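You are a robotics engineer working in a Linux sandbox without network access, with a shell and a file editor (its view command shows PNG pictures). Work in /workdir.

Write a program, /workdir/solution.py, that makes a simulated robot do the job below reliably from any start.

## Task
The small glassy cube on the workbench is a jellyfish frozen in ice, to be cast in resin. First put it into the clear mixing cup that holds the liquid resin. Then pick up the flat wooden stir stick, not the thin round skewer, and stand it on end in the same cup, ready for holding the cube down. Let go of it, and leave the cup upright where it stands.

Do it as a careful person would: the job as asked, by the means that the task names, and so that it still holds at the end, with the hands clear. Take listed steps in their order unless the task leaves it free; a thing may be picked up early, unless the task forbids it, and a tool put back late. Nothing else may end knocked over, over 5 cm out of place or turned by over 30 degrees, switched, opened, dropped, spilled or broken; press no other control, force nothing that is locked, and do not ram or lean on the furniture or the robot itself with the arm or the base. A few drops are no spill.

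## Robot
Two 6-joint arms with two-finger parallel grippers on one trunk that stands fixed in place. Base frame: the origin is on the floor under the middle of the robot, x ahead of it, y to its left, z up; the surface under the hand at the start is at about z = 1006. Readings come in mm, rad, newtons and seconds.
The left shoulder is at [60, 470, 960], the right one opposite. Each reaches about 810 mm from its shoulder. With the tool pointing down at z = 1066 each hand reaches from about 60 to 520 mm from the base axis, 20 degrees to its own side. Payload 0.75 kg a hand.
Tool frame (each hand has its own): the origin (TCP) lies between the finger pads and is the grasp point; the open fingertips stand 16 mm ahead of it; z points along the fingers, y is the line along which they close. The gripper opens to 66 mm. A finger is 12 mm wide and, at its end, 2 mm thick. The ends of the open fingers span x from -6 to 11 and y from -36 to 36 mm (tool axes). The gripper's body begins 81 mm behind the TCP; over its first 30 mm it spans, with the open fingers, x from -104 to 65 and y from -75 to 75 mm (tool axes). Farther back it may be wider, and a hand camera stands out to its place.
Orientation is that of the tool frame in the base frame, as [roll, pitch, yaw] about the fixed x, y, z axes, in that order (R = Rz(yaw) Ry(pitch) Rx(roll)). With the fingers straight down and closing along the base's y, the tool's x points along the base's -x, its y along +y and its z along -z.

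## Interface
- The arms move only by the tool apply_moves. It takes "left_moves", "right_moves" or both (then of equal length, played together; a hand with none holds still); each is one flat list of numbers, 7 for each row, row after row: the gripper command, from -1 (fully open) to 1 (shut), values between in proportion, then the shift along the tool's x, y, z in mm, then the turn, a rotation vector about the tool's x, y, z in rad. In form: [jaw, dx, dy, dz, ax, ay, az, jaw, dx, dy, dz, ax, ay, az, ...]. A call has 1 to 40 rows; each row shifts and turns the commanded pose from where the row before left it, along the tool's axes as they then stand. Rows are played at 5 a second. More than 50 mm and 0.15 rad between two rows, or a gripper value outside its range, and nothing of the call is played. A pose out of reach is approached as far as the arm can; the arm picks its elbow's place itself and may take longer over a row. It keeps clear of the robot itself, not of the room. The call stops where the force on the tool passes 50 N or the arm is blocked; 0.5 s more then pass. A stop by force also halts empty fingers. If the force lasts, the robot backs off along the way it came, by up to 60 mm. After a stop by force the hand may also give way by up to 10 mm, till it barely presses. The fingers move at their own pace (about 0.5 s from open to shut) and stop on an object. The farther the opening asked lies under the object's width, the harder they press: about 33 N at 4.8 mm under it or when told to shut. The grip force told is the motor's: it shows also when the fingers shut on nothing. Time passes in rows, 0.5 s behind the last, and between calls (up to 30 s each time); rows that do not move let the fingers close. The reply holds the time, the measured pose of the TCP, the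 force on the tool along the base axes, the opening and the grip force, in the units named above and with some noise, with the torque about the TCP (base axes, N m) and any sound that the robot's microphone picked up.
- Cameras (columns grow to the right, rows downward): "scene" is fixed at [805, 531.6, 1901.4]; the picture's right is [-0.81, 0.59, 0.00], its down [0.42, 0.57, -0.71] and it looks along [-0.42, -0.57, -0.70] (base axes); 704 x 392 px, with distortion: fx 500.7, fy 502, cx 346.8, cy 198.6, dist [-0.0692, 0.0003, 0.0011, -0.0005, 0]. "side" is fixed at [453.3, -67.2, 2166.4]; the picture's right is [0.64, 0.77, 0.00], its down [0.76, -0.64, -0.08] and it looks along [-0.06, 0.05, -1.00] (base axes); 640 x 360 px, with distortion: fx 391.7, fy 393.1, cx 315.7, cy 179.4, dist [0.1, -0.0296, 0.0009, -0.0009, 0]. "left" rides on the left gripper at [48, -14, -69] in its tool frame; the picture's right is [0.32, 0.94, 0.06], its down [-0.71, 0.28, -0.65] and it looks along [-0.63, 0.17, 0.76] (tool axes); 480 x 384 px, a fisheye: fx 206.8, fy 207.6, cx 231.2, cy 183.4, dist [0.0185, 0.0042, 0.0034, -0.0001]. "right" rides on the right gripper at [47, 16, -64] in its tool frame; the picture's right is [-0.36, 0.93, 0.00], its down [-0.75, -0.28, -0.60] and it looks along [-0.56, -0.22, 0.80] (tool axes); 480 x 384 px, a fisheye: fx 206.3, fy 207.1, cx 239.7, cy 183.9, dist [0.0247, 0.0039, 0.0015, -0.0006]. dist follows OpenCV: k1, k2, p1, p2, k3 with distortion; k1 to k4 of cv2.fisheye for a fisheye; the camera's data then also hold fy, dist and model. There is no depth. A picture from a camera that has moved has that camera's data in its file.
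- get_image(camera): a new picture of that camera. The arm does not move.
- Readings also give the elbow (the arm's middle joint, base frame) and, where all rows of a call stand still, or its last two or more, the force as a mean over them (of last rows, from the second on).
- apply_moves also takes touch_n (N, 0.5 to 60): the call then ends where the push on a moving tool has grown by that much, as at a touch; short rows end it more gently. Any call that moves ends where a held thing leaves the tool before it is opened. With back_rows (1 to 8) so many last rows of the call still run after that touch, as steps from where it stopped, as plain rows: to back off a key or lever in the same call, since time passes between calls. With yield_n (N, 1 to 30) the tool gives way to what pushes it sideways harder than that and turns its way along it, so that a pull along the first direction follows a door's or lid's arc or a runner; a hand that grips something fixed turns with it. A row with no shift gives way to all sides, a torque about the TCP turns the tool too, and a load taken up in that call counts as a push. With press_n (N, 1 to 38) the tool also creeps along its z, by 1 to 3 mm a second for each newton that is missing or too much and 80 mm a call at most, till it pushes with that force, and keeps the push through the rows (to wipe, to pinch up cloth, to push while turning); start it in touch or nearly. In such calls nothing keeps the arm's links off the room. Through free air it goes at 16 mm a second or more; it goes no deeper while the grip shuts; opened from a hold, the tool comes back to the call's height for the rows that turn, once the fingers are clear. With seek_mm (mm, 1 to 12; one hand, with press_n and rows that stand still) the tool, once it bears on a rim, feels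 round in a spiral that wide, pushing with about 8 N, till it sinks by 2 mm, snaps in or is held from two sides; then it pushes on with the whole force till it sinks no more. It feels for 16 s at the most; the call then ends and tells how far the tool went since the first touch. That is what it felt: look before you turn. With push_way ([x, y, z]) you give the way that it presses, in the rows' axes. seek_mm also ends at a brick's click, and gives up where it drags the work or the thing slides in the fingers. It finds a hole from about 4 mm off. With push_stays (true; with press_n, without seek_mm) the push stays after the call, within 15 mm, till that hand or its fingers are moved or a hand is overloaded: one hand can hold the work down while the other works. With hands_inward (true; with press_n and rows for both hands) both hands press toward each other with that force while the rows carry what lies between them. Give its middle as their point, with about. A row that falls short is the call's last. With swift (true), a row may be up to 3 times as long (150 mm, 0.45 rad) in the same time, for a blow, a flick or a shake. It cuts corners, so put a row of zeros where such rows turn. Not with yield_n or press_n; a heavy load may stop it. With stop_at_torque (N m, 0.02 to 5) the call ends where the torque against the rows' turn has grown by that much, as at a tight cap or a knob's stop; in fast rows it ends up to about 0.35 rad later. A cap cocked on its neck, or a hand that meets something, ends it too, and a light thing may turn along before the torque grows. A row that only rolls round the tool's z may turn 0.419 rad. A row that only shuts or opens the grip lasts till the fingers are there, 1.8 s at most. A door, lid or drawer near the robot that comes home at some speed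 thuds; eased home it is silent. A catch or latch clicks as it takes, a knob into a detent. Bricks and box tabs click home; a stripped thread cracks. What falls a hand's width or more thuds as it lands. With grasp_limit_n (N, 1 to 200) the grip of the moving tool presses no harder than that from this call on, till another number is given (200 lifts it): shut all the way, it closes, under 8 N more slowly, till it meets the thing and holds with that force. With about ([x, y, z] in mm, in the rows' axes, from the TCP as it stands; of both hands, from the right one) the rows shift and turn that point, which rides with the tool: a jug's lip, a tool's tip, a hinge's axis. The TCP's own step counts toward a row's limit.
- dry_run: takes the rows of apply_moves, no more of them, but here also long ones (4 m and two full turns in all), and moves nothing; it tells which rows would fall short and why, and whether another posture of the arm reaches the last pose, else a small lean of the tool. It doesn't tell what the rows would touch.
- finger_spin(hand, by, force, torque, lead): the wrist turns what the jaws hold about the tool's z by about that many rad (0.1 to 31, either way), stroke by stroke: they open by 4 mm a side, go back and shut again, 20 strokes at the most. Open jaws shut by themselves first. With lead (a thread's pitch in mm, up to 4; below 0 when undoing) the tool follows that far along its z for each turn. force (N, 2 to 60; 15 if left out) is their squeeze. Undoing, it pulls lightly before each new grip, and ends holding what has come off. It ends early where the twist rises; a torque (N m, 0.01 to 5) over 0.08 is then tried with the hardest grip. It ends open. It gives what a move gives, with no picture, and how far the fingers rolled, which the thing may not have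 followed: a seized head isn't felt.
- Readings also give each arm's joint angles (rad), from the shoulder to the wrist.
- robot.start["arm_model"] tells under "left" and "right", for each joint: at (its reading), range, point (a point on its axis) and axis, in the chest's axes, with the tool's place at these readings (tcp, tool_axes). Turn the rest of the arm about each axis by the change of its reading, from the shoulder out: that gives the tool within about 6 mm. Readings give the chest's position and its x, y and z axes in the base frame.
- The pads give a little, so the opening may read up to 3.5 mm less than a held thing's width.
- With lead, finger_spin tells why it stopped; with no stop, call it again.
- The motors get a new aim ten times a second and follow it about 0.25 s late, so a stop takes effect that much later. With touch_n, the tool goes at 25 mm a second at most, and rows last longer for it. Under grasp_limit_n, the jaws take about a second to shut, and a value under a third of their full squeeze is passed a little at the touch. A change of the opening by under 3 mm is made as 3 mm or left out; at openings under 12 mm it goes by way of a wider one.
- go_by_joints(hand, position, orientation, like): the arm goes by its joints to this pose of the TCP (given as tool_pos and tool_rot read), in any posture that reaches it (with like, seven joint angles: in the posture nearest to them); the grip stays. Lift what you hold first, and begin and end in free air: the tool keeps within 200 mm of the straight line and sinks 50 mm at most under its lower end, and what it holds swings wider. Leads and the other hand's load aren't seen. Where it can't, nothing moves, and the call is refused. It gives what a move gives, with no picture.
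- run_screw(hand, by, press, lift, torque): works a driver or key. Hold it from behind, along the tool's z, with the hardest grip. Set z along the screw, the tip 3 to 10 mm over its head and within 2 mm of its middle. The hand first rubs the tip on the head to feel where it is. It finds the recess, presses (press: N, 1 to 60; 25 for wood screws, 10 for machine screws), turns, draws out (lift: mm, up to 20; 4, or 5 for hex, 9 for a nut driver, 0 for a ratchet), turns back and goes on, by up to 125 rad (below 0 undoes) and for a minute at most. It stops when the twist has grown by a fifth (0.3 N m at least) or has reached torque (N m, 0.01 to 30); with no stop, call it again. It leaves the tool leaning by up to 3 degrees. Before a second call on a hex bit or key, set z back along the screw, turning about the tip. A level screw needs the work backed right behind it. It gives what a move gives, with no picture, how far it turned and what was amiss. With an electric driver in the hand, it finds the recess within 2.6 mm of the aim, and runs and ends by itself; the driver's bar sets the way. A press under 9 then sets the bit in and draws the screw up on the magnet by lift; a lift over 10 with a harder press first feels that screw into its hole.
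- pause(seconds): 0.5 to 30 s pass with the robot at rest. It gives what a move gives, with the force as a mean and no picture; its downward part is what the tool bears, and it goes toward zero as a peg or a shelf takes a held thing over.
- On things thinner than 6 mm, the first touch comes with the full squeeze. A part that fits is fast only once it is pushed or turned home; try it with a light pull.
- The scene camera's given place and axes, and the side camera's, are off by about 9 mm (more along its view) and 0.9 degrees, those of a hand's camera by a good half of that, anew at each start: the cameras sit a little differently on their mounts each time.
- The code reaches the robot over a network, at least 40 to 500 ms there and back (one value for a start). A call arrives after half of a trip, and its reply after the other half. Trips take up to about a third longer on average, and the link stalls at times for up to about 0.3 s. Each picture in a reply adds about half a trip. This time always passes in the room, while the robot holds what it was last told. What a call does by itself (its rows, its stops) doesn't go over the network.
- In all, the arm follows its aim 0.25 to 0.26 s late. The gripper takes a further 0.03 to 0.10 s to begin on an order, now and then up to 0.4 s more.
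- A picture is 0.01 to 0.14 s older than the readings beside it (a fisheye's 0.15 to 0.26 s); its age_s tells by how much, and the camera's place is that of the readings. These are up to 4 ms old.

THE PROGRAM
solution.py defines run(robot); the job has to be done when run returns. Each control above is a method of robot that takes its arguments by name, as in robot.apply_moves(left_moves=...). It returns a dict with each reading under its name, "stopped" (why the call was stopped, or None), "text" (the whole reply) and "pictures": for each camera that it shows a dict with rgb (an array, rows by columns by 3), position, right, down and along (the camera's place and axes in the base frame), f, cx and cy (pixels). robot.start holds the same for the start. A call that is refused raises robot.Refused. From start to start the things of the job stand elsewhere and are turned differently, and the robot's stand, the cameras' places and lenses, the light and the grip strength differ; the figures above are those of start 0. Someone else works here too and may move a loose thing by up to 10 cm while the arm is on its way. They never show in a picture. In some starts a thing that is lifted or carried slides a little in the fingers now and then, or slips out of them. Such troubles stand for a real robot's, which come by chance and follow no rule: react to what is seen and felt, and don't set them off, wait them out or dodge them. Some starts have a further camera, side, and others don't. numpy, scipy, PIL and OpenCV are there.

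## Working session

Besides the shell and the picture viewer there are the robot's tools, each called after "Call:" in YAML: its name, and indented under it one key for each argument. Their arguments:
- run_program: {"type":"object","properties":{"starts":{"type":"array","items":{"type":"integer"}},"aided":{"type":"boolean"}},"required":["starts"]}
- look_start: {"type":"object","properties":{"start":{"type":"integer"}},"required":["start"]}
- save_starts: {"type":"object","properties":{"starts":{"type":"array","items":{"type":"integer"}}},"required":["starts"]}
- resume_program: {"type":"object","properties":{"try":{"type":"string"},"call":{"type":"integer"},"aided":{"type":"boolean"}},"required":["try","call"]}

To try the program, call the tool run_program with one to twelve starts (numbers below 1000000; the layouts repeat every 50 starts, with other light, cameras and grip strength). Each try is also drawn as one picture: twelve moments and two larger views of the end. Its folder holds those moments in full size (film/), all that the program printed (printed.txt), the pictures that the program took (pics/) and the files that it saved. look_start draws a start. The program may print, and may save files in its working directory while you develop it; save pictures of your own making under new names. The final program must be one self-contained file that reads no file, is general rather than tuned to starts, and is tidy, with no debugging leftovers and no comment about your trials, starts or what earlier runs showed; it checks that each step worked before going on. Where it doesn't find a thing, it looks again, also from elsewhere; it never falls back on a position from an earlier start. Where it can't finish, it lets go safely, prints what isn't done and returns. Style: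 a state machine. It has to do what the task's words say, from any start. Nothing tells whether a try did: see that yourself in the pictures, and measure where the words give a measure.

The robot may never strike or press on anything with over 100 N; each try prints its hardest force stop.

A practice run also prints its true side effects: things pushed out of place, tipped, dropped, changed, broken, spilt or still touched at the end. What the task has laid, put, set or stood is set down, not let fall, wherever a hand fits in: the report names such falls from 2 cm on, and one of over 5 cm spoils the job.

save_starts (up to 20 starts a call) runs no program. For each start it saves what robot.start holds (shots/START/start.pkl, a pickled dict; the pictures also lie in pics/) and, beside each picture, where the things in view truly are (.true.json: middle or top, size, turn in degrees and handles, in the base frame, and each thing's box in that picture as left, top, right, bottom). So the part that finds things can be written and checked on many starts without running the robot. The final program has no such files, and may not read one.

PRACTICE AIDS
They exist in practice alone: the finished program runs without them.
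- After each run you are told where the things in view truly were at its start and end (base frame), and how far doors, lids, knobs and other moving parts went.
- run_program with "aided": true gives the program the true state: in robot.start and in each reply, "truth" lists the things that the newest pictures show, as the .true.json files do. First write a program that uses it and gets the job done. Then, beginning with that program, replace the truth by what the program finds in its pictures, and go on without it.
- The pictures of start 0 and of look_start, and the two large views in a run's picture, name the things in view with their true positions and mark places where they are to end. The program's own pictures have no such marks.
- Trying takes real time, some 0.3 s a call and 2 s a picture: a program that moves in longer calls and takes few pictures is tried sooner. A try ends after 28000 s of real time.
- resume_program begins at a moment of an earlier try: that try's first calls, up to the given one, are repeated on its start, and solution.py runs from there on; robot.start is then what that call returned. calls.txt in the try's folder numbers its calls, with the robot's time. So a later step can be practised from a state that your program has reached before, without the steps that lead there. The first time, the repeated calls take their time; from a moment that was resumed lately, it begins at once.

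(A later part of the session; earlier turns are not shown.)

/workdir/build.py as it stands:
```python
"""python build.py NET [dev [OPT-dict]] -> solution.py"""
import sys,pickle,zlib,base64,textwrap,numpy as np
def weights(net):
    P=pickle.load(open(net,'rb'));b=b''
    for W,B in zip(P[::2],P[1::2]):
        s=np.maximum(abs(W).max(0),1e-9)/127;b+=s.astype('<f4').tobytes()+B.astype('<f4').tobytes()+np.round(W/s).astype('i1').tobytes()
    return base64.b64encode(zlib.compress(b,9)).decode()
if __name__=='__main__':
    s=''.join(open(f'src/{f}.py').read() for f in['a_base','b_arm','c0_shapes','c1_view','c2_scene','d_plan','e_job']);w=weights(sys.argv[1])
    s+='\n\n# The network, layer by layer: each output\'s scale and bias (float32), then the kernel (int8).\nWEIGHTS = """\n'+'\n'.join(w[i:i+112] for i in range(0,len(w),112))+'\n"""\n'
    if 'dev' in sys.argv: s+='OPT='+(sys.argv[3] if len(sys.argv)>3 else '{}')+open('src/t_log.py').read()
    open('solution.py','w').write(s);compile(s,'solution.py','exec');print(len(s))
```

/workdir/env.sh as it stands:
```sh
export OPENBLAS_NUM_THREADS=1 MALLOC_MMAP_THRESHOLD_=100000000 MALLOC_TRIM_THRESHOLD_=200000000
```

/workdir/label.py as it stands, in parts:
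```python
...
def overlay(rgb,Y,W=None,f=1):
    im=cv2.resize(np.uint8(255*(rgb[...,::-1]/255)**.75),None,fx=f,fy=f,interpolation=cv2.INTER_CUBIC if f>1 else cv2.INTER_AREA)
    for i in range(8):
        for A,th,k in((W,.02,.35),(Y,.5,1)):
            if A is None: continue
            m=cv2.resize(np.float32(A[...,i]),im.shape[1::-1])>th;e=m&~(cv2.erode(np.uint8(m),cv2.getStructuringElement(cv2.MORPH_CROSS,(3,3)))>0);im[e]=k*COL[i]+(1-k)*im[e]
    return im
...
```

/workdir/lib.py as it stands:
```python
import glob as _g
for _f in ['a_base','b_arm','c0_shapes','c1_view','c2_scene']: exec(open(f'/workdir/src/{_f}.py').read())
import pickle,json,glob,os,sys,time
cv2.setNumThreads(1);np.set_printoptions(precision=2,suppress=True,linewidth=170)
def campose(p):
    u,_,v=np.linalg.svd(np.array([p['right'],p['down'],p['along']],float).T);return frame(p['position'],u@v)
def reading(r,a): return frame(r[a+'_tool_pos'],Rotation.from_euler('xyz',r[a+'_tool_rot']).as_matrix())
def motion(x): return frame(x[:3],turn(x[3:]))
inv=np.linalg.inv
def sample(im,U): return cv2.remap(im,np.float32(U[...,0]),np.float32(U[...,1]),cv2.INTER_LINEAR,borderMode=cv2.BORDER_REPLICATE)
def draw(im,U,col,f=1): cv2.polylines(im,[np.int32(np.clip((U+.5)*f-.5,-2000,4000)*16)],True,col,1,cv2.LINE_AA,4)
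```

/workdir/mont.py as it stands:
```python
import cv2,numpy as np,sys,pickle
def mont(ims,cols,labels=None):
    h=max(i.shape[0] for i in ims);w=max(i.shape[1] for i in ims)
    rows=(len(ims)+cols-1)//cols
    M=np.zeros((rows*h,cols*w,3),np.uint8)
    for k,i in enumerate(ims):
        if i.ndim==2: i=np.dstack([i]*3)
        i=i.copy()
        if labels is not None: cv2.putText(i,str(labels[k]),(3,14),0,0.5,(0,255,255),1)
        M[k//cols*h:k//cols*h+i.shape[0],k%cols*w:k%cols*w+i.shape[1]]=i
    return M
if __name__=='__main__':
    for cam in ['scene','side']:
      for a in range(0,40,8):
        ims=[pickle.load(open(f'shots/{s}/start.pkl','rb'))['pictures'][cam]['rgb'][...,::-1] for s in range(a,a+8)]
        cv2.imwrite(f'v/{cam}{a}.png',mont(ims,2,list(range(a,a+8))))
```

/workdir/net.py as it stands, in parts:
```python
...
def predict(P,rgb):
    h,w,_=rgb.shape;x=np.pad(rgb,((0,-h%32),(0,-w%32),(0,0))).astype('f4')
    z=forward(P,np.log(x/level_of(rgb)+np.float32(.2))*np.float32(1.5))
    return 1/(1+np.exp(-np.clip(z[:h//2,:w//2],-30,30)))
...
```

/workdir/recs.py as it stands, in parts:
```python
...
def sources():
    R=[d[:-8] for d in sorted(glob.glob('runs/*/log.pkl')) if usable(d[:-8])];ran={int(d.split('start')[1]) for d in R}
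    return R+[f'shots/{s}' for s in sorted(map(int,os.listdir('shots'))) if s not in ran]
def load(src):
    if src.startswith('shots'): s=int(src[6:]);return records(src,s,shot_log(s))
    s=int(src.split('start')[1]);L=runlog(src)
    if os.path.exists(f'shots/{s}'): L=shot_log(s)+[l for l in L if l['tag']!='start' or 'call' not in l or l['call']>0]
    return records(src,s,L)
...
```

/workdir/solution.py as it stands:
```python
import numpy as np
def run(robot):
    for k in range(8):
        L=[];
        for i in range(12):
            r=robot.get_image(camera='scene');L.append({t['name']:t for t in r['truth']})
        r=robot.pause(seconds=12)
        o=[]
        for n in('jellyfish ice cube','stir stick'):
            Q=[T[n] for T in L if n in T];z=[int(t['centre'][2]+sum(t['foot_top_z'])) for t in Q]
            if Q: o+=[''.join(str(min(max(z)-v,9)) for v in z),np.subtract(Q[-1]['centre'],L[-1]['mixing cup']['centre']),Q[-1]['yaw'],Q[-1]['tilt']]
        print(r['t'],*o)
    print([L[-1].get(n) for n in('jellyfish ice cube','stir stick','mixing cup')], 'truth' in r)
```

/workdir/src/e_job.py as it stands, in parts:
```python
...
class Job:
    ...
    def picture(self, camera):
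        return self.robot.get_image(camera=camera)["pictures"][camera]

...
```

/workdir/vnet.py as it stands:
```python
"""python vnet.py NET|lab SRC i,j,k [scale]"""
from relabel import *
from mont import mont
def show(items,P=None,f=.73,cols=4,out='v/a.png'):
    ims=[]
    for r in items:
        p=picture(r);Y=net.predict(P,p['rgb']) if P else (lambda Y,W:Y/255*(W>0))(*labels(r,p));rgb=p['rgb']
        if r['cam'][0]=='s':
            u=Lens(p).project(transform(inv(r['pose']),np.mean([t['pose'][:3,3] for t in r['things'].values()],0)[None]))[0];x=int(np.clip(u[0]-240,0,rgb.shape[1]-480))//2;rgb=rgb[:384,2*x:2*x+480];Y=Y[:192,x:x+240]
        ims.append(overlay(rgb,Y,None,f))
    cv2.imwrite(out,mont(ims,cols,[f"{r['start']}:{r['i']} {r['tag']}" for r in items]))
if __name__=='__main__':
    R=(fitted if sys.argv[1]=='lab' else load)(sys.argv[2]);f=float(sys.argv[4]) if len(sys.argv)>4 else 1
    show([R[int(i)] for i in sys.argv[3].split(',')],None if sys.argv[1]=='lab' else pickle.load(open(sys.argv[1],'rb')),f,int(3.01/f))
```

```bash
cd /workdir && grep -v "grasp (" runs/030_start256/out.txt | sed -n '/INJECTED/,$p' | head -30 | cut -c1-170; echo ======; grep -v "grasp (" runs/030_start265/out.txt | sed -n '/INJECTED/,$p' | head -44 | cut -c1-170
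```

```text
INJECTED drop ['stick', 'carry', -1, 0.06465384190313372] 103
  > 104 ['heard: thud']
CARRY failed: the stick is not in the fingers
RECOVER 105 t 154.6 cpu 16.4
SURVEY 107 t 156.9 cpu 16.4
WITHDRAW 107 t 156.9 cpu 16.4
    in cup stick 0.17 bench 1.73
    look 112 35 cup:+989[ 1.8  0.  -2.6] stick:D- tin:+989[ 0.6 -1.4 -1.6]
SEARCH 112 t 164.8 cpu 16.9
    in cup stick 0.3 bench 1.11
    look 117 38 cup:+989[ 1.5  0.  -2.3] stick:D- tin:+98.[ 0.4 -1.  -1.4]
    in cup stick 0.18 bench 1.69
    look 123 41 cup:+988[ 1.7  0.5 -3.2] stick:D- tin:+99.[ 0.2 -1.  -2.2]
    in cup stick 0.12 bench 1.89
    look 128 44 cup:+989[ 1.9  0.3 -3.1] stick:D- tin:+998[ 0.1 -1.1 -2.1]
    in cup stick 0.17 bench 1.33
    look 133 47 cup:+98.[ 1.8  0.5 -3.2] stick:D- tin:+99.[-0.  -1.  -2.1]
    in cup stick 0.18 bench 1.44
    look 138 50 cup:+98.[ 1.7  0.7 -3.2] stick:D- tin:+99.[-0.1 -1.  -2.1]
    in cup stick 0.15 bench 1.35
    look 144 53 cup:+979[ 1.3  0.3 -3.2] stick:D- tin:+97.[ 0.  -0.9 -2.2]
    in cup stick 0.18 bench 1.46
    look 149 56 cup:+979[ 1.1  0.2 -2.9] stick:D- tin:+97.[ 0.  -0.7 -2.1]
    in cup stick 0.17 bench 0.8
    look 154 59 cup:+978[ 1.   0.1 -2.4] stick:D- tin:+87.[-0.2 -0.5 -1.8]
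    in cup stick 0.27 bench 1.78
    look 159 62 cup:+978[ 0.9  0.4 -2.5] stick:D- tin:+979[ 0.1 -1.1 -1.6]
The stick is nowhere to be seen.
WITHDRAW 159 t 223.2 cpu 21.1
Done: put the cube into the cup
======
INJECTED drop ['stick', 'carry', -1, 0.7063500305076417] 110
  > 111 ['heard: thud']
CARRY failed: the stick is not in the fingers
RECOVER 112 t 153.8 cpu 12.1
SURVEY 114 t 157.0 cpu 12.1
WITHDRAW 114 t 157.0 cpu 12.1
    in cup stick 1.05 bench 2.8
    look 119 35 cup:+989[ 2.4 -3.6  0.6] stick:D+527[ 3.7 -1.  -9.1] tin:+979[ 4.7 -1.9  0.8]
CHOOSE 119 t 164.0 cpu 12.7
APPROACH 119 t 164.0 cpu 12.9
    look 123 36 cup:+9[ 3.  -3.7  0.8] stick:+7[ 4.8 -2.6 -8.8] tin:+9[ 3.7 -2.2  1. ]
    look 126 37 cup:+9[ 3.7 -2.9  0.7] stick:-3 tin:+9[ 2.8 -2.1  1.1]
    look 130 40 cup:+988[ 3.  -3.3  1.1] stick:M+721[-16.3 -14.6  -8.3] tin:+979[ 2.6 -2.3  1.4]
    look 135 41 cup:+7[ 2.8 -3.3  1.3] stick:-1 tin:-.
    look 139 44 cup:+987[ 2.8 -3.9  1.4] stick:+721[-17.8 -15.4  -8. ] tin:+97.[ 2.8 -2.1  1.7]
GRIP 139 t 186.4 cpu 14.8
  > 142 ["right hand out of reach, approached as far as the arm can: row 1 (row 1: the arm would meet the robot's body; short by 7.0 mm and 0.0 rad)"]
  > 143 ["right hand out of reach, approached as far as the arm can: row 1 (row 1: the arm would meet the robot's body; short by 8.0 mm and 0.0 rad)"]
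GRIP failed: the right hand does not feel the bench where it should be
RECOVER 143 t 192.6 cpu 14.8
SURVEY 144 t 193.8 cpu 14.8
WITHDRAW 144 t 193.8 cpu 14.8
    look 150 47 cup:+989[ 2.2 -3.7  1.6] stick:M+527[ 2.7 -1.7 -7.6] tin:+979[ 4.1 -1.8  2. ]
CHOOSE 150 t 202.9 cpu 15.3
APPROACH 150 t 202.9 cpu 15.4
    look 154 48 cup:+9[ 2.2 -3.7  1.4] stick:+8[ 2.9 -3.1 -7.9] tin:+9[ 2.2 -1.8  1.7]
    look 158 49 cup:+9[ 2.9 -3.3  1.1] stick:-2 tin:+9[ 1.3 -1.4  1.4]
    look 162 52 cup:M+986[ 2.2 -3.4  1.2] stick:M+720[-18.5 -14.8  -8.1] tin:+979[ 1.7 -1.8  1.5]
    look 166 53 cup:+7[ 2.3 -3.3  1.4] stick:-1 tin:-.
    look 170 56 cup:+987[ 2.2 -3.7  1.6] stick:+721[-19.5 -15.4  -7.7] tin:+97.[ 2.1 -1.7  1.9]
GRIP 170 t 225.9 cpu 17.4
GRIP failed: the right hand does not feel the bench where it should be
RECOVER 170 t 225.9 cpu 17.4
SURVEY 171 t 228.7 cpu 17.4
WITHDRAW 171 t 228.7 cpu 17.4
    look 177 59 cup:+989[ 1.7 -3.5  2.1] stick:M+527[ 1.8 -1.6 -7. ] tin:+979[ 3.5 -1.6  2.5]
CHOOSE 177 t 237.5 cpu 17.9
APPROACH 177 t 237.5 cpu 18.0
    look 181 60 cup:+9[ 1.7 -3.5  1.9] stick:+7[ 2.5 -2.8 -7.4] tin:+9[ 1.9 -1.4  2.1]
    look 185 61 cup:+9[ 2.6 -3.   1.5] stick:-3 tin:+9[ 1.1 -1.1  1.8]
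    look 189 64 cup:M+986[ 2.  -2.9  1.6] stick:M+721[-20.2 -14.9  -7.6] tin:+979[ 1.3 -1.6  1.9]
    in cup stick 0.01 bench 0.75
    look 193 65 cup:+7[ 2.1 -3.   1.7] stick:D- tin:-.
    in cup stick 1.06 bench 1.87
```

```bash
cd /workdir && . ./env.sh && python - <<'E'
from vnet import *
P=pickle.load(open('nets/r2.pkl','rb'))
A=load('runs/030_start256');B=load('runs/030_start265')
print(A[-1]['things']['stick']['truth'],B[-1]['things']['stick']['truth'])
show([A[33],A[35],A[44],B[33],B[36],B[37]],P,1,3)
E
(python relabel.py nets/r2.pkl pack $(python -c "
from recs import *
print(*[s for s in sources() if s[0]=='r' and s[5:8]>'018'])") > relabel.log 2>&1 &)
```

```text
{'name': 'stir stick', 'centre': [475.0, -246.0, 1028.0], 'size': [209.0, 23.0, 4.0], 'yaw': 14.0, 'tilt': 90, 'foot_top_z': [1017.0, 1040.0]} {'name': 'stir stick', 'centre': [224.0, -161.0, 828.0], 'size': [194.0, 21.0, 3.0], 'yaw': -151.0, 'tilt': 173, 'foot_top_z': [816.0, 841.0]}
```

View /workdir/v/a.png

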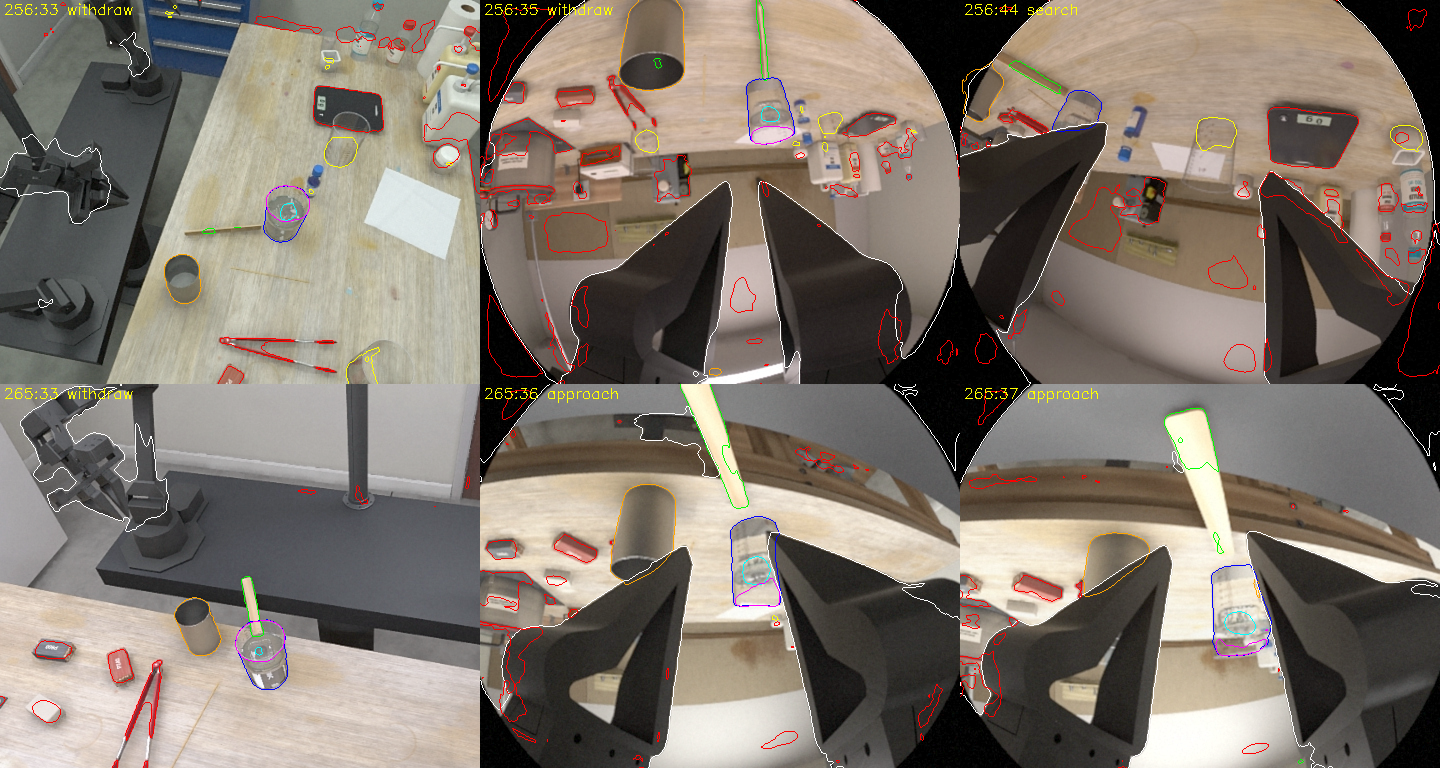

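```bash
cd /workdir && . ./env.sh && python build.py nets/r2.pkl dev "{}" && while pgrep -f relabel.py >/dev/null; do sleep 5; done; cat relabel.log; ls data | wc -l; du -sh data
```

```text
339853
156
788M	data
```

Call:
run_program:
  starts: [1000,20451,333302,7153,90004,512355,61206,845607,4408,123459,777760,999961]

```text
start 1000: the program ran to its end; ended at 236 s after 164 calls; force stops 0; side effects: none; picture: runs/031_start1000/film.png
truly, at the start (base frame, mm): jellyfish ice cube middle [408.0, 140.0, 1026.0], turned -10.0 degrees; mixing cup middle [580.0, 105.0, 1072.0], turned 33.0 degrees; stir stick middle [590.0, -217.0, 1008.0], turned -98.0 degrees; kitchen scale tare button middle [597.0, 448.0, 1026.0], slid to -0.0 (shut 0.0, open 2.0); sanding block middle [622.0, -528.0, 1021.0], turned -129.0 degrees; stick tin middle [536.0, -208.0, 1063.0], turned -116.0 degrees; measuring beaker middle [566.0, 717.0, 1043.0], turned -79.0 degrees; sanding block middle [649.0, -367.0, 1021.0], turned -60.0 degrees; ice cube mould middle [630.0, 642.0, 1033.0], turned -59.0 degrees; kitchen scale middle [703.0, 452.0, 1015.0], turned -120.0 degrees
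truly, at the end (base frame, mm): mixing cup middle [579.0, 105.0, 1072.0], turned 32.0 degrees; stir stick middle [551.0, 90.0, 1111.0], turned -149.0 degrees; stick tin middle [535.0, -208.0, 1063.0], turned -117.0 degrees; kitchen scale tare button middle [597.0, 448.0, 1026.0], slid to -0.0 (shut 0.0, open 2.0)
truly, parts that move: kitchen scale tare button slides from 0 (shut) to 2 (open) mm: -0 at the start, -0 to -0 on the way, -0 at the end
Done: put the cube into the cup
Done: stand the stir stick in the cup

start 20451: the program ran to its end; ended at 270 s after 169 calls; force stops 0; side effects: none; picture: runs/031_start20451/film.png
truly, at the start (base frame, mm): jellyfish ice cube middle [440.0, 158.0, 931.0], turned -31.0 degrees; mixing cup middle [604.0, -2.0, 973.0], turned 135.0 degrees; stir stick middle [600.0, -241.0, 915.0], turned -108.0 degrees; kitchen scale tare button middle [542.0, 373.0, 932.0], slid to -0.0 (shut 0.0, open 2.0); sanding block middle [610.0, -381.0, 927.0], turned -94.0 degrees; sanding block middle [621.0, -532.0, 927.0], turned -121.0 degrees; stick tin middle [547.0, -227.0, 965.0], turned -79.0 degrees; kitchen scale middle [633.0, 403.0, 922.0], turned -104.0 degrees; vent valve middle [543.0, -795.0, 1070.0], turned to 0.0 degrees (shut 0.0, open 90.0); ice cube mould middle [646.0, 574.0, 940.0], turned -70.0 degrees; vacuum chamber lid middle [649.0, -700.0, 1080.0], turned to -0.0 degrees (shut 0.0, open 105.0)
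truly, at the end (base frame, mm): jellyfish ice cube middle [612.0, -6.0, 991.0], turned -20.0 degrees; mixing cup middle [604.0, -2.0, 973.0], turned 135.0 degrees; stir stick middle [576.0, -1.0, 1008.0], turned -145.0 degrees; stick tin middle [547.0, -227.0, 965.0], turned -79.0 degrees; kitchen scale tare button middle [542.0, 373.0, 932.0], slid to -0.0 (shut 0.0, open 2.0)
truly, parts that move: kitchen scale tare button slides from 0 (shut) to 2 (open) mm: -0 at the start, -0 to -0 on the way, -0 at the end; vent valve turns from 0 (shut) to 90 (open) degrees: 0 at the start, 0 to 0 on the way, 0 at the end; vacuum chamber lid turns from 0 (shut) to 105 (open) degrees: -0 at the start, -0 to -0 on the way, -0 at the end; curing box drawer slides from 0 (shut) to 117 (open) mm: 0 at the start, 0 to 0 on the way, 0 at the end; curing box start button slides from 0 (shut) to 2 (open) mm: -0 at the start, -0 to -0 on the way, -0 at the end
Done: put the cube into the cup
Done: stand the stir stick in the cup

start 333302: the program ran to its end; ended at 189 s after 179 calls; force stops 0; side effects: none; picture: runs/031_start333302/film.png
truly, at the start (base frame, mm): jellyfish ice cube middle [455.0, 163.0, 839.0], turned 94.0 degrees; mixing cup middle [569.0, 64.0, 880.0], turned 73.0 degrees; stir stick middle [542.0, -205.0, 822.0], turned -101.0 degrees; stick tin middle [493.0, -190.0, 872.0], turned -65.0 degrees; blue dye bottle cap middle [619.0, 142.0, 904.0], turned -129.0 degrees; blue dye bottle middle [619.0, 142.0, 864.0], turned -129.0 degrees
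truly, at the end (base frame, mm): jellyfish ice cube middle [579.0, 68.0, 898.0], turned 35.0 degrees; mixing cup middle [569.0, 64.0, 880.0], turned 73.0 degrees; stir stick middle [546.0, 52.0, 911.0], turned -146.0 degrees; stick tin middle [491.0, -190.0, 872.0], turned -65.0 degrees; sanding block middle [563.0, -344.0, 833.0], turned -117.0 degrees; sanding block middle [562.0, -469.0, 833.0], turned -136.0 degrees
truly, parts that move: kitchen scale tare button slides from 0 (shut) to 2 (open) mm: -0 at the start, -0 to -0 on the way, -0 at the end; curing box drawer slides from 0 (shut) to 118 (open) mm: 0 at the start, 0 to 0 on the way, 0 at the end
Done: put the cube into the cup
Done: stand the stir stick in the cup

start 7153: the program ran to its end; ended at 174 s after 166 calls; force stops 0; side effects: none; picture: runs/031_start7153/film.png
truly, at the start (base frame, mm): jellyfish ice cube middle [550.0, 49.0, 1006.0], turned 40.0 degrees; mixing cup middle [491.0, -140.0, 1051.0], turned -99.0 degrees; stir stick middle [475.0, -298.0, 988.0], turned -97.0 degrees; stick tin middle [424.0, -297.0, 1043.0], turned -90.0 degrees; sanding block middle [498.0, -446.0, 1001.0], turned -97.0 degrees; sanding block middle [480.0, -609.0, 1001.0], turned -88.0 degrees; hard felt polishing block middle [562.0, -557.0, 1003.0], turned -71.0 degrees; tongs middle [618.0, -358.0, 1001.0], turned -58.0 degrees; bamboo skewer middle [616.0, -245.0, 988.0], turned -23.0 degrees
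truly, at the end (base frame, mm): jellyfish ice cube middle [503.0, -146.0, 1063.0], turned -19.0 degrees; mixing cup middle [491.0, -140.0, 1051.0], turned -99.0 degrees; stir stick middle [463.0, -126.0, 1090.0], turned -164.0 degrees; stick tin middle [422.0, -297.0, 1043.0], turned -90.0 degrees; sanding block middle [498.0, -446.0, 1001.0], turned -97.0 degrees; sanding block middle [480.0, -609.0, 1001.0], turned -88.0 degrees; tongs middle [618.0, -358.0, 1001.0], turned -58.0 degrees
truly, parts that move: kitchen scale tare button slides from 0 (shut) to 2 (open) mm: -0 at the start, -0 to -0 on the way, -0 at the end
Done: put the cube into the cup
Done: stand the stir stick in the cup

start 90004: the program ran to its end; ended at 232 s after 170 calls; force stops 0; side effects: none; picture: runs/031_start90004/film.png
truly, at the start (base frame, mm): jellyfish ice cube middle [348.0, 191.0, 893.0], turned 43.0 degrees; mixing cup middle [457.0, 103.0, 939.0], turned -100.0 degrees; stir stick middle [450.0, -95.0, 875.0], turned -107.0 degrees; sanding block middle [447.0, -439.0, 886.0], turned -55.0 degrees; hard felt polishing block middle [546.0, -395.0, 888.0], turned -86.0 degrees; vent valve middle [550.0, -722.0, 1025.0], turned to 0.0 degrees (shut 0.0, open 90.0); stick tin middle [382.0, -87.0, 931.0], turned -92.0 degrees; sanding block middle [510.0, -235.0, 886.0], turned -58.0 degrees; vacuum chamber lid middle [676.0, -625.0, 1035.0], turned to -0.0 degrees (shut 0.0, open 105.0)
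truly, at the end (base frame, mm): jellyfish ice cube middle [468.0, 110.0, 949.0], turned 37.0 degrees; mixing cup middle [457.0, 103.0, 939.0], turned -100.0 degrees; stir stick middle [430.0, 85.0, 978.0], turned -145.0 degrees; sanding block middle [447.0, -439.0, 886.0], turned -55.0 degrees; stick tin middle [382.0, -87.0, 931.0], turned -92.0 degrees; sanding block middle [510.0, -235.0, 886.0], turned -58.0 degrees; hard felt polishing block middle [546.0, -395.0, 888.0], turned -86.0 degrees
truly, parts that move: vent valve turns from 0 (shut) to 90 (open) degrees: 0 at the start, 0 to 0 on the way, 0 at the end; vacuum chamber lid turns from 0 (shut) to 105 (open) degrees: -0 at the start, -0 to -0 on the way, -0 at the end
Done: put the cube into the cup
Done: stand the stir stick in the cup

start 512355: the program ran to its end; ended at 283 s after 201 calls; force stops 0; side effects: none; picture: runs/031_start512355/film.png
truly, at the start (base frame, mm): jellyfish ice cube middle [410.0, 192.0, 929.0], turned 47.0 degrees; mixing cup middle [550.0, 116.0, 971.0], turned 47.0 degrees; stir stick middle [496.0, -158.0, 912.0], turned -178.0 degrees; kitchen scale tare button middle [607.0, 431.0, 929.0], slid to -0.0 (shut 0.0, open 2.0); ice cube mould middle [541.0, 687.0, 935.0], turned -46.0 degrees; measuring beaker middle [494.0, 750.0, 944.0], turned -94.0 degrees; sanding block middle [626.0, -366.0, 924.0], turned -36.0 degrees; spare mixing cup middle [640.0, 331.0, 974.0], turned -80.0 degrees; kitchen scale middle [649.0, 519.0, 919.0], turned -58.0 degrees; distilled water bottle cap middle [603.0, 800.0, 1100.0], turned -101.0 degrees
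truly, at the end (base frame, mm): jellyfish ice cube middle [562.0, 121.0, 987.0], turned 34.0 degrees; mixing cup middle [550.0, 116.0, 971.0], turned 47.0 degrees; stir stick middle [524.0, 106.0, 1005.0], turned -119.0 degrees
truly, parts that move: kitchen scale tare button slides from 0 (shut) to 2 (open) mm: -0 at the start, -0 to -0 on the way, -0 at the end
Done: put the cube into the cup
Done: stand the stir stick in the cup

start 61206: the program ran to its end; ended at 238 s after 167 calls; force stops 0; side effects: none; picture: runs/031_start61206/film.png
truly, at the start (base frame, mm): jellyfish ice cube middle [376.0, -123.0, 1036.0], turned 129.0 degrees; mixing cup middle [628.0, -209.0, 1083.0], turned 84.0 degrees; stir stick middle [456.0, -433.0, 1018.0], turned -98.0 degrees; stick tin middle [401.0, -413.0, 1074.0], turned -80.0 degrees; sanding block middle [536.0, -626.0, 1031.0], turned -113.0 degrees; sanding block middle [427.0, -746.0, 1031.0], turned -127.0 degrees; bamboo skewer middle [614.0, -350.0, 1018.0], turned -3.0 degrees; tongs middle [647.0, -515.0, 1031.0], turned 0.0 degrees; hard felt polishing block middle [610.0, -703.0, 1033.0], turned -123.0 degrees
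truly, at the end (base frame, mm): jellyfish ice cube middle [642.0, -205.0, 1092.0], turned 106.0 degrees; mixing cup middle [628.0, -209.0, 1083.0], turned 84.0 degrees; stir stick middle [597.0, -215.0, 1120.0], turned -155.0 degrees; stick tin middle [401.0, -413.0, 1074.0], turned -80.0 degrees; bamboo skewer middle [614.0, -350.0, 1018.0], turned -3.0 degrees
truly, parts that move: kitchen scale tare button slides from 0 (shut) to 2 (open) mm: -0 at the start, -0 to -0 on the way, -0 at the end
Done: put the cube into the cup
Done: stand the stir stick in the cup

start 845607: the program ran to its end; ended at 236 s after 161 calls; force stops 0; side effects: none; picture: runs/031_start845607/film.png
truly, at the start (base frame, mm): jellyfish ice cube middle [378.0, 176.0, 1000.0], turned 122.0 degrees; mixing cup middle [441.0, -11.0, 1046.0], turned -88.0 degrees; stir stick middle [466.0, -204.0, 982.0], turned -86.0 degrees; sanding block middle [494.0, -431.0, 994.0], turned -126.0 degrees; kitchen scale tare button middle [548.0, 471.0, 1000.0], slid to -0.0 (shut 0.0, open 2.0); stick tin middle [402.0, -211.0, 1038.0], turned -107.0 degrees; sanding block middle [551.0, -546.0, 994.0], turned -36.0 degrees; kitchen scale middle [641.0, 524.0, 989.0], turned -93.0 degrees; tongs middle [604.0, -236.0, 996.0], turned -53.0 degrees; hard felt polishing block middle [693.0, -452.0, 997.0], turned -119.0 degrees; ice cube mould middle [613.0, 724.0, 1006.0], turned -97.0 degrees; spare mixing cup middle [700.0, 349.0, 1049.0], turned -12.0 degrees; blue dye bottle cap middle [640.0, 191.0, 1093.0], turned -71.0 degrees
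truly, at the end (base frame, mm): jellyfish ice cube middle [453.0, -3.0, 1055.0], turned -56.0 degrees; mixing cup middle [441.0, -11.0, 1046.0], turned -88.0 degrees; stir stick middle [414.0, -27.0, 1083.0], turned -136.0 degrees; stick tin middle [402.0, -211.0, 1038.0], turned -107.0 degrees; sanding block middle [494.0, -431.0, 994.0], turned -126.0 degrees; kitchen scale tare button middle [548.0, 471.0, 1000.0], slid to -0.0 (shut 0.0, open 2.0); blue dye bottle cap middle [640.0, 191.0, 1093.0], turned -71.0 degrees; sanding block middle [551.0, -546.0, 994.0], turned -36.0 degrees
truly, parts that move: kitchen scale tare button slides from 0 (shut) to 2 (open) mm: -0 at the start, -0 to -0 on the way, -0 at the end
Done: put the cube into the cup
Done: stand the stir stick in the cup

start 4408: the program ran to its end; ended at 310 s after 199 calls; force stops 0; side effects: none; picture: runs/031_start4408/film.png
truly, at the start (base frame, mm): jellyfish ice cube middle [370.0, 171.0, 881.0], turned 117.0 degrees; mixing cup middle [582.0, 24.0, 926.0], turned -124.0 degrees; stir stick middle [481.0, -211.0, 863.0], turned -97.0 degrees; stick tin middle [425.0, -191.0, 918.0], turned -55.0 degrees; kitchen scale tare button middle [529.0, 470.0, 881.0], slid to -0.0 (shut 0.0, open 2.0); kitchen scale middle [616.0, 529.0, 870.0], turned -88.0 degrees
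truly, at the end (base frame, mm): jellyfish ice cube middle [594.0, 31.0, 937.0], turned 123.0 degrees; mixing cup middle [582.0, 24.0, 926.0], turned -124.0 degrees; stir stick middle [555.0, 8.0, 962.0], turned -156.0 degrees; stick tin middle [425.0, -191.0, 918.0], turned -55.0 degrees; sanding block middle [496.0, -423.0, 873.0], turned -97.0 degrees; kitchen scale tare button middle [529.0, 470.0, 881.0], slid to -0.0 (shut 0.0, open 2.0)
truly, parts that move: kitchen scale tare button slides from 0 (shut) to 2 (open) mm: -0 at the start, -0 to -0 on the way, -0 at the end; curing box drawer slides from 0 (shut) to 129 (open) mm: 0 at the start, 0 to 0 on the way, 0 at the end; vacuum chamber lid turns from 0 (shut) to 105 (open) degrees: -0 at the start, -0 to -0 on the way, -0 at the end
GRIP failed: the right hand does not feel the bench where it should be
Done: put the cube into the cup
Done: stand the stir stick in the cup

start 123459: the program ran to its end; ended at 191 s after 159 calls; force stops 0; side effects: none; picture: runs/031_start123459/film.png
truly, at the start (base frame, mm): jellyfish ice cube middle [397.0, -201.0, 929.0], turned 114.0 degrees; mixing cup middle [716.0, -385.0, 975.0], turned -175.0 degrees; stir stick middle [430.0, -589.0, 911.0], turned 84.0 degrees; stick tin middle [515.0, -608.0, 966.0], turned -51.0 degrees
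truly, at the end (base frame, mm): jellyfish ice cube middle [728.0, -379.0, 984.0], turned 123.0 degrees; mixing cup middle [716.0, -385.0, 975.0], turned -175.0 degrees; stir stick middle [688.0, -402.0, 1014.0], turned -147.0 degrees; stick tin middle [515.0, -608.0, 966.0], turned -51.0 degrees
truly, parts that move: kitchen scale tare button slides from 0 (shut) to 2 (open) mm: -0 at the start, -0 to -0 on the way, -0 at the end; dial turns from 0 (shut) to 355 (open) degrees: 0 at the start, 0 to 0 on the way, 0 at the end
Done: put the cube into the cup
Done: stand the stir stick in the cup

start 777760: the program ran to its end; ended at 302 s after 215 calls; force stops 0; side effects: none; picture: runs/031_start777760/film.png
truly, at the start (base frame, mm): jellyfish ice cube middle [421.0, 173.0, 932.0], turned -122.0 degrees; mixing cup middle [437.0, -1.0, 978.0], turned -71.0 degrees; stir stick middle [451.0, -190.0, 914.0], turned -101.0 degrees; sanding block middle [480.0, -374.0, 926.0], turned -45.0 degrees; sanding block middle [552.0, -481.0, 926.0], turned -48.0 degrees; stick tin middle [383.0, -189.0, 970.0], turned -53.0 degrees; kitchen scale tare button middle [613.0, 526.0, 932.0], slid to -0.0 (shut 0.0, open 2.0); hard felt polishing block middle [641.0, -408.0, 928.0], turned -147.0 degrees; spare mixing cup middle [681.0, 348.0, 976.0], turned -27.0 degrees
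truly, at the end (base frame, mm): jellyfish ice cube middle [453.0, 1.0, 987.0], turned 180.0 degrees; mixing cup middle [438.0, 0.0, 978.0], turned -71.0 degrees; stir stick middle [407.0, -9.0, 1017.0], turned -122.0 degrees; stick tin middle [383.0, -189.0, 970.0], turned -53.0 degrees; sanding block middle [480.0, -374.0, 926.0], turned -45.0 degrees; sanding block middle [552.0, -481.0, 926.0], turned -48.0 degrees
truly, parts that move: kitchen scale tare button slides from 0 (shut) to 2 (open) mm: -0 at the start, -0 to -0 on the way, -0 at the end
Done: put the cube into the cup
Done: stand the stir stick in the cup

start 999961: the program ran to its end; ended at 319 s after 323 calls; force stops 0; side effects: none; picture: runs/031_start999961/film.png
truly, at the start (base frame, mm): jellyfish ice cube middle [322.0, 111.0, 884.0], turned -41.0 degrees; mixing cup middle [357.0, -72.0, 925.0], turned -73.0 degrees; stir stick middle [344.0, -248.0, 868.0], turned -93.0 degrees; stick tin middle [296.0, -238.0, 918.0], turned -148.0 degrees; bamboo skewer middle [466.0, -176.0, 868.0], turned 21.0 degrees; sanding block middle [373.0, -399.0, 879.0], turned -82.0 degrees; tongs middle [554.0, -288.0, 881.0], turned -54.0 degrees; hard felt polishing block middle [469.0, -448.0, 881.0], turned -83.0 degrees; ice cube mould middle [616.0, 553.0, 890.0], turned -25.0 degrees; sanding block middle [391.0, -516.0, 879.0], turned -99.0 degrees
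truly, at the end (base frame, mm): jellyfish ice cube middle [366.0, -70.0, 944.0], turned -75.0 degrees; mixing cup middle [357.0, -72.0, 925.0], turned -73.0 degrees; stir stick middle [333.0, -81.0, 957.0], turned -124.0 degrees; stick tin middle [294.0, -238.0, 918.0], turned -148.0 degrees; sanding block middle [373.0, -399.0, 879.0], turned -82.0 degrees; sanding block middle [391.0, -516.0, 879.0], turned -99.0 degrees; hard felt polishing block middle [469.0, -448.0, 881.0], turned -83.0 degrees; bamboo skewer middle [466.0, -176.0, 868.0], turned 21.0 degrees; tongs middle [554.0, -288.0, 881.0], turned -54.0 degrees
truly, parts that move: kitchen scale tare button slides from 0 (shut) to 2 (open) mm: -0 at the start, -0 to -0 on the way, -0 at the end
Done: put the cube into the cup
Done: stand the stir stick in the cup
```

```bash
cd /workdir && . ./env.sh; grep -B14 -A8 "GRIP failed" runs/031_start4408/out.txt | cut -c1-190; echo =====; grep -v "grasp (" runs/031_start999961/out.txt | cut -c1-150 | tail -42; grep -c ":M" runs/031*/out.txt | tr '\n' ' '
```

```text
RETREAT 64 t 104.8 cpu 11.5
VERIFY 65 t 106.3 cpu 11.5
    in cup cube 2.68 bench 1.02
    look 70 27 cube:D+ cup:+9.79 stick:+7668 tin:+989.
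CHOOSE 70 t 107.7 cpu 12.1
    grasp ('right', 27, 'tilt', 30, array([ 474.2, -298.9,  877.2]), 'changed', None, 'tip', array([ -91.4,  184.1, -315.2]), 'skew', -30.4)
APPROACH 70 t 107.7 cpu 12.5
    look 75 28 cup:+8 stick:+8 tin:+9
    grasp ('right', 25, 'tilt', 30, array([ 475.2, -299.9,  878.9]), 'changed', 2.5, 'tip', array([ -78. ,    2.6, -138.9]), 'skew', 0.1)
    look 78 29 cup:+8 stick:+8 tin:+9
    grasp ('right', 49, 'tilt', 30, array([ 475.2, -299.6,  879.4]), 'changed', 0.6, 'tip', array([-40. ,  -1.5, -67.4]), 'skew', -0.0)
    look 82 30 cup:+8 stick:+8 tin:+.
    grasp ('right', 39, 'tilt', 30, array([ 477.1, -284.9,  879.5]), 'changed', 15.0, 'tip', array([ -1.3,   0.4, -30.4]), 'skew', 0.4)
GRIP 82 t 132.0 cpu 14.0
GRIP failed: the right hand does not feel the bench where it should be
RECOVER 86 t 139.7 cpu 14.0
SURVEY 87 t 141.1 cpu 14.0
WITHDRAW 87 t 141.1 cpu 14.0
    sidestep [ -4.5 -29.7   0. ] [0. 0. 0.] gap 5.1 15.1
    look 98 34 cup:+9998 stick:+7656 tin:+9889
CHOOSE 98 t 155.3 cpu 14.7
    grasp ('right', 29, 'tilt', 34, array([ 475.4, -301.3,  879.4]), 'changed', None, 'tip', array([-117.8,  180.5, -302.4]), 'skew', -30.9)
APPROACH 98 t 155.3 cpu 15.0
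=====
    look 37 15 cube:+0..9 held[ 8.6 -0.2 15.7] pitch 19 cup:+934. stick:+80.. tin:+80..
    delivery (23, [19, 19], 'off', 210)
CARRY 37 t 48.7 cpu 7.2
    look 43 19 cube:M+6.39 held[ 8.4 -0.  13.8] pitch 20 cup:+9889 stick:+842. tin:+887.
    delivery (25, [19, 19], 'off', 11)
    look 50 23 cube:M+6539 held[10.   0.1 16. ] pitch 17 cup:+9989 stick:+842. tin:+887.
    delivery (21, [15, 15], 'off', 13)
INSERT 50 t 57.8 cpu 9.3
RETREAT 57 t 69.1 cpu 9.3
VERIFY 58 t 70.1 cpu 9.3
    in cup cube 2.88 bench 0.99
    look 63 27 cube:D+ cup:+9889 stick:+842. tin:+888.
CHOOSE 63 t 71.1 cpu 9.9
APPROACH 63 t 71.1 cpu 10.1
    look 67 28 cup:+9 stick:+9 tin:+9
    look 70 29 cup:+9 stick:+9 tin:+9
    look 74 30 cup:+8 stick:+9 tin:+.
GRIP 74 t 84.2 cpu 11.3
    touched [ 0.1  1.7 -0.7] 4.6
    look 85 31 cup:+8 stick:+9 tin:+9
    shut 19.2 3.8
LIFT 90 t 100.2 cpu 11.7
    sidestep [ 5.  -0.3  0. ] [-0.   0.  -2.3] gap -2.2 5.8
    sidestep [ 5.  -0.5  0. ] [ 0.   0.  -2.3] gap 8.9 16.9
    look 104 35 cup:+9980 stick:+6739 held[-52.7   0.1  42.6] pitch -25 tin:+5979
    delivery (13, [71, 71, 71, 71, 71, 71], 'off', 521)
CARRY 104 t 111.1 cpu 12.4
    look 110 39 cup:+9988 stick:MMM+7669 held[-48.2  -0.1  49.9] pitch -32 tin:+9678
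    delivery (10, [64, 64, 64, 64, 64, 64], 'off', 156)
    look 117 43 cup:+9989 stick:+8449 held[-48.4  -0.2  51.2] pitch -32 tin:+987.
    delivery (7, [63, 63, 63, 63, 63, 63], 'off', 3)
INSERT 117 t 123.5 cpu 14.0
RETREAT 132 t 145.2 cpu 14.0
WATCH 135 t 153.3 cpu 14.1
 17.3/0.40! 5.9/0.38! 5.6/0.37! 16.8/0.42! 18.1/0.45! 5.1/0.33! 3.1/0.33! 7.6/0.41! 7.1/0.41! 3.7/0.36! 24.6/0.46! 23.8/0.44! 5.3/0.36! 6.2/0.36! 18.9
    in cup cube 3.45 bench 0.87
    in cup stick 3.46 bench 1.08
    look 323 47 cube:D+ cup:+9989 stick:D+ tin:+9979
CHOOSE 323 t 318.7 cpu 16.3
WITHDRAW 323 t 318.7 cpu 16.4
Done: put the cube into the cup
Done: stand the stir stick in the cup
runs/031_start1000/out.txt:2 runs/031_start123459/out.txt:0 runs/031_start20451/out.txt:1 runs/031_start333302/out.txt:2 runs/031_start4408/out.txt:1 runs/031_start512355/out.txt:0 runs/031_start61206/out.txt:2 runs/031_start7153/out.txt:5 runs/031_start777760/out.txt:4 runs/031_start845607/out.txt:2 runs/031_start90004/out.txt:3 runs/031_start999961/out.txt:3 
```

```bash
cd /workdir && sed -n '80,90p' runs/031_start4408/calls.txt | cut -c1-600; cat vlog.py; grep -h "^WATCH" -A1 runs/031*/out.txt | grep -v "^WATCH\|^--" | awk '{n=gsub(/!/,"!"); print NF, n, substr($0,1,200)}'
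```

```text
80 130.6 s apply_moves
81 132.0 s pause
82 132.4 s get_image
83 134.8 s apply_moves
84 136.0 s apply_moves
85 137.9 s apply_moves
86 139.7 s apply_moves
87 141.1 s pause
88 143.3 s apply_moves
89 145.1 s apply_moves
90 146.2 s apply_moves
import sys,pickle,cv2
from mont import mont
def load(d):
    L=pickle.load(open(d+'/log.pkl','rb'))
    for l in L:
        if 'jpg' in l['pic']: l['pic']['rgb']=cv2.imdecode(l['pic']['jpg'],1)
    return L
if __name__=='__main__':
    L=load(sys.argv[1])
    cams=sys.argv[2].split(',')
    I=[(i,l) for i,l in enumerate(L) if l['cam'] in cams or cams==['all']]
    if len(sys.argv)>3: I=I[slice(*[int(x) if x else None for x in sys.argv[3].split(':')])]
    f=float(sys.argv[4]) if len(sys.argv)>4 else .75
    cv2.imwrite('v/log.png',mont([cv2.resize(l['pic']['rgb'][...,::-1],None,fx=f*480/l['pic']['rgb'].shape[1],fy=f*480/l['pic']['rgb'].shape[1],interpolation=cv2.INTER_AREA) for i,l in I],int(3.01/f),[f"{i} {l['tag']}" for i,l in I]))
13 0  2.2/0.57 1.8/0.40 2.3/0.54 1.7/0.41 2.4/0.55 1.7/0.40 2.3/0.58 1.7/0.40VERIFY 159 t 231.9 cpu 17.7
15 0  1.8/0.47 2.6/0.67 2.0/0.49 2.3/0.57 2.0/0.48 2.2/0.59 1.9/0.51 2.3/0.58 1.9/0.51 3.0/0.64VERIFY 154 t 187.7 cpu 14.7
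13 0  1.1/0.27 1.3/0.34 1.1/0.25 1.4/0.32 1.2/0.27 1.3/0.32 1.1/0.27 1.3/0.33VERIFY 164 t 263.6 cpu 18.4
17 0  4.6/0.83 1.1/0.28 4.1/0.89 1.0/0.27 4.0/0.89 1.2/0.28 4.5/0.84 1.1/0.29 3.7/0.86 1.2/0.26 5.3/0.88 1.2/0.29VERIFY 174 t 187.1 cpu 13.5
13 0  1.3/0.31 1.5/0.38 1.3/0.28 1.7/0.36 1.2/0.30 1.5/0.35 1.2/0.29 1.5/0.34VERIFY 194 t 304.2 cpu 20.1
36 5  7.8/0.56! 2.9/0.49 2.7/0.53 3.3/0.46 3.3/0.56 2.8/0.49 2.8/0.51 4.0/0.47! 3.1/0.47 3.0/0.51 2.5/0.51 2.8/0.52 2.7/0.51 2.3/0.51 4.2/0.51! 3.0/0.49 2.0/0.51 3.0/0.54 3.0/0.50 2.9/0.49 2.7/0.55 10.6/0.
13 0  3.4/0.68 3.4/0.81 3.1/0.65 3.5/0.78 3.1/0.71 3.0/0.72 2.7/0.70 2.9/0.74VERIFY 162 t 234.1 cpu 19.1
17 0  1.5/0.29 1.5/0.29 1.3/0.28 1.4/0.30 1.3/0.28 1.7/0.30 1.6/0.30 2.2/0.32 1.4/0.27 1.5/0.30 1.2/0.27 1.4/0.30VERIFY 161 t 172.6 cpu 15.0
31 18  6.1/0.39! 3.2/0.38! 3.6/0.39! 5.7/0.39! 4.8/0.39! 3.6/0.40! 6.4/0.39! 4.2/0.43! 3.9/0.40! 16.8/0.55! 15.0/0.59! 26.8/0.62! 22.4/0.49! 7.0/0.42! 4.6/0.43! 5.0/0.38! 5.2/0.42! 17.5/0.47! 1.5/0.36 3.2/0
13 0  2.0/0.50 2.1/0.51 2.0/0.48 2.0/0.49 2.1/0.48 2.1/0.45 2.1/0.53 1.9/0.48VERIFY 156 t 230.8 cpu 14.9
15 0  1.9/0.45 4.0/0.92 2.0/0.48 4.3/0.96 1.9/0.47 4.1/0.94 1.9/0.47 3.9/0.97 2.0/0.48 4.3/0.96VERIFY 165 t 228.0 cpu 16.6
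74 54  17.3/0.40! 5.9/0.38! 5.6/0.37! 16.8/0.42! 18.1/0.45! 5.1/0.33! 3.1/0.33! 7.6/0.41! 7.1/0.41! 3.7/0.36! 24.6/0.46! 23.8/0.44! 5.3/0.36! 6.2/0.36! 18.9/0.43! 19.3/0.40! 2.8/0.33! 2.6/0.32 7.5/0.69! 7.0
```

```bash
cd /workdir && . ./env.sh && python build.py nets/r2.pkl && cat >> solution.py <<'E'
def run(robot):
    r=robot.start
    print({k:v for k,v in r.items() if k.startswith('right') or k=='stopped'})
    for c in('right','scene','side'): robot.get_image(camera=c)
E
python - <<'E'
from lib import *
L=pickle.load(open('runs/031_start4408/log.pkl','rb'))
for l in L[28:42]:
    if 'est' in l: print(l['tag'],l['call'],l['read']['right_tool_pos'],l['est']['hand']['right'][:3,3],l['est']['bench'])
E
```

```text
332549
approach 75 [465.5, -300.6, 1032.2] [ 472.41 -301.06 1038.15] 860.4412613004934
approach 78 [468.2, -297.2, 952.8] [ 476.75 -298.75  957.73] 860.9101535248423
approach 82 [465.7, -296.6, 902.5] [ 474.91 -298.78  906.57] 861.0707203844948
withdraw 98 [275.8, -350.9, 1180.7] [ 281.36 -353.56 1193.19] 861.0400022366218
approach 102 [464.9, -300.0, 1034.9] [ 473.27 -300.43 1040.84] 861.2449484103911
approach 105 [465.4, -298.5, 956.6] [ 475.35 -300.92  961.6 ] 861.2758590712233
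approach 108 [465.8, -297.5, 909.2] [ 476.29 -301.26  913.67] 861.159482296694
grip 124 [467.8, -281.7, 876.2] [ 478.41 -286.39  880.32] 861.0157784181816
```

Call:
resume_program:
  try: "031_start4408"
  call: 86

```text
start 4408: the program ran to its end; ended at 142 s after 3 calls; force stops 0; side effects: tongs/arm is still touched; picture: runs/032_start4408/film.png
truly, at the start (base frame, mm): jellyfish ice cube middle [370.0, 171.0, 881.0], turned 117.0 degrees; mixing cup middle [582.0, 24.0, 926.0], turned -124.0 degrees; stir stick middle [481.0, -211.0, 863.0], turned -97.0 degrees; stick tin middle [425.0, -191.0, 918.0], turned -55.0 degrees; kitchen scale tare button middle [529.0, 470.0, 881.0], slid to -0.0 (shut 0.0, open 2.0); kitchen scale middle [616.0, 529.0, 870.0], turned -88.0 degrees
truly, at the end (base frame, mm): jellyfish ice cube middle [578.0, 18.0, 935.0], turned 142.0 degrees; mixing cup middle [582.0, 24.0, 926.0], turned -124.0 degrees; stir stick middle [481.0, -211.0, 863.0], turned -97.0 degrees; stick tin middle [425.0, -191.0, 918.0], turned -55.0 degrees; sanding block middle [496.0, -423.0, 873.0], turned -97.0 degrees; tongs middle [629.0, -290.0, 877.0], turned -14.0 degrees; sanding block middle [570.0, -478.0, 873.0], turned -89.0 degrees; bamboo skewer middle [612.0, -115.0, 862.0], turned 20.0 degrees; hard felt polishing block middle [656.0, -473.0, 875.0], turned -114.0 degrees; spare mixing cup middle [892.0, -274.0, 922.0], turned -167.0 degrees; kitchen scale tare button middle [529.0, 470.0, 881.0], slid to -0.0 (shut 0.0, open 2.0)
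truly, parts that move: kitchen scale tare button slides from 0 (shut) to 2 (open) mm: -0 at the start, -0 to -0 on the way, -0 at the end; curing box drawer slides from 0 (shut) to 129 (open) mm: 0 at the start, 0 to 0 on the way, 0 at the end
{'stopped': None, 'right_tool_pos': [477.0, -283.6, 895.1], 'right_tool_rot': [-3.116, 0.496, -1.658], 'right_wrist_force': [9.1, -5.0, 23.0], 'right_moment': [-0.02, -0.19, -0.01], 'right_gripper_width': 34.7, 'right_finger_force': 0.1, 'right_joint angles': [0.225, 0.337, 0.0, 1.768, 0.585, 0.934, -1.583], 'right_elbow': [212.0, -434.9, 1223.1], "right joints allow a turn about the tool's z of": [4.538, -1.396]}
```

```bash
cd /workdir && . ./env.sh && ls runs/032_start4408/pics; python - <<'E'
from vnet import *
P=pickle.load(open('nets/r2.pkl','rb'))
L=pickle.load(open('runs/031_start4408/log.pkl','rb'))
ims=[]
for i in(28,30):
    p=picture(L[i]);ims.append(overlay(p['rgb'],net.predict(P,p['rgb'])))
f=sorted(glob.glob('runs/032_start4408/pics/*right.png'))[-1];ims.append(cv2.imread(f))
cv2.imwrite('v/a.png',mont(ims,3))
E
```

```text
109_right.json
109_right.png
110_scene.json
110_scene.png
111_side.json
111_side.png
```

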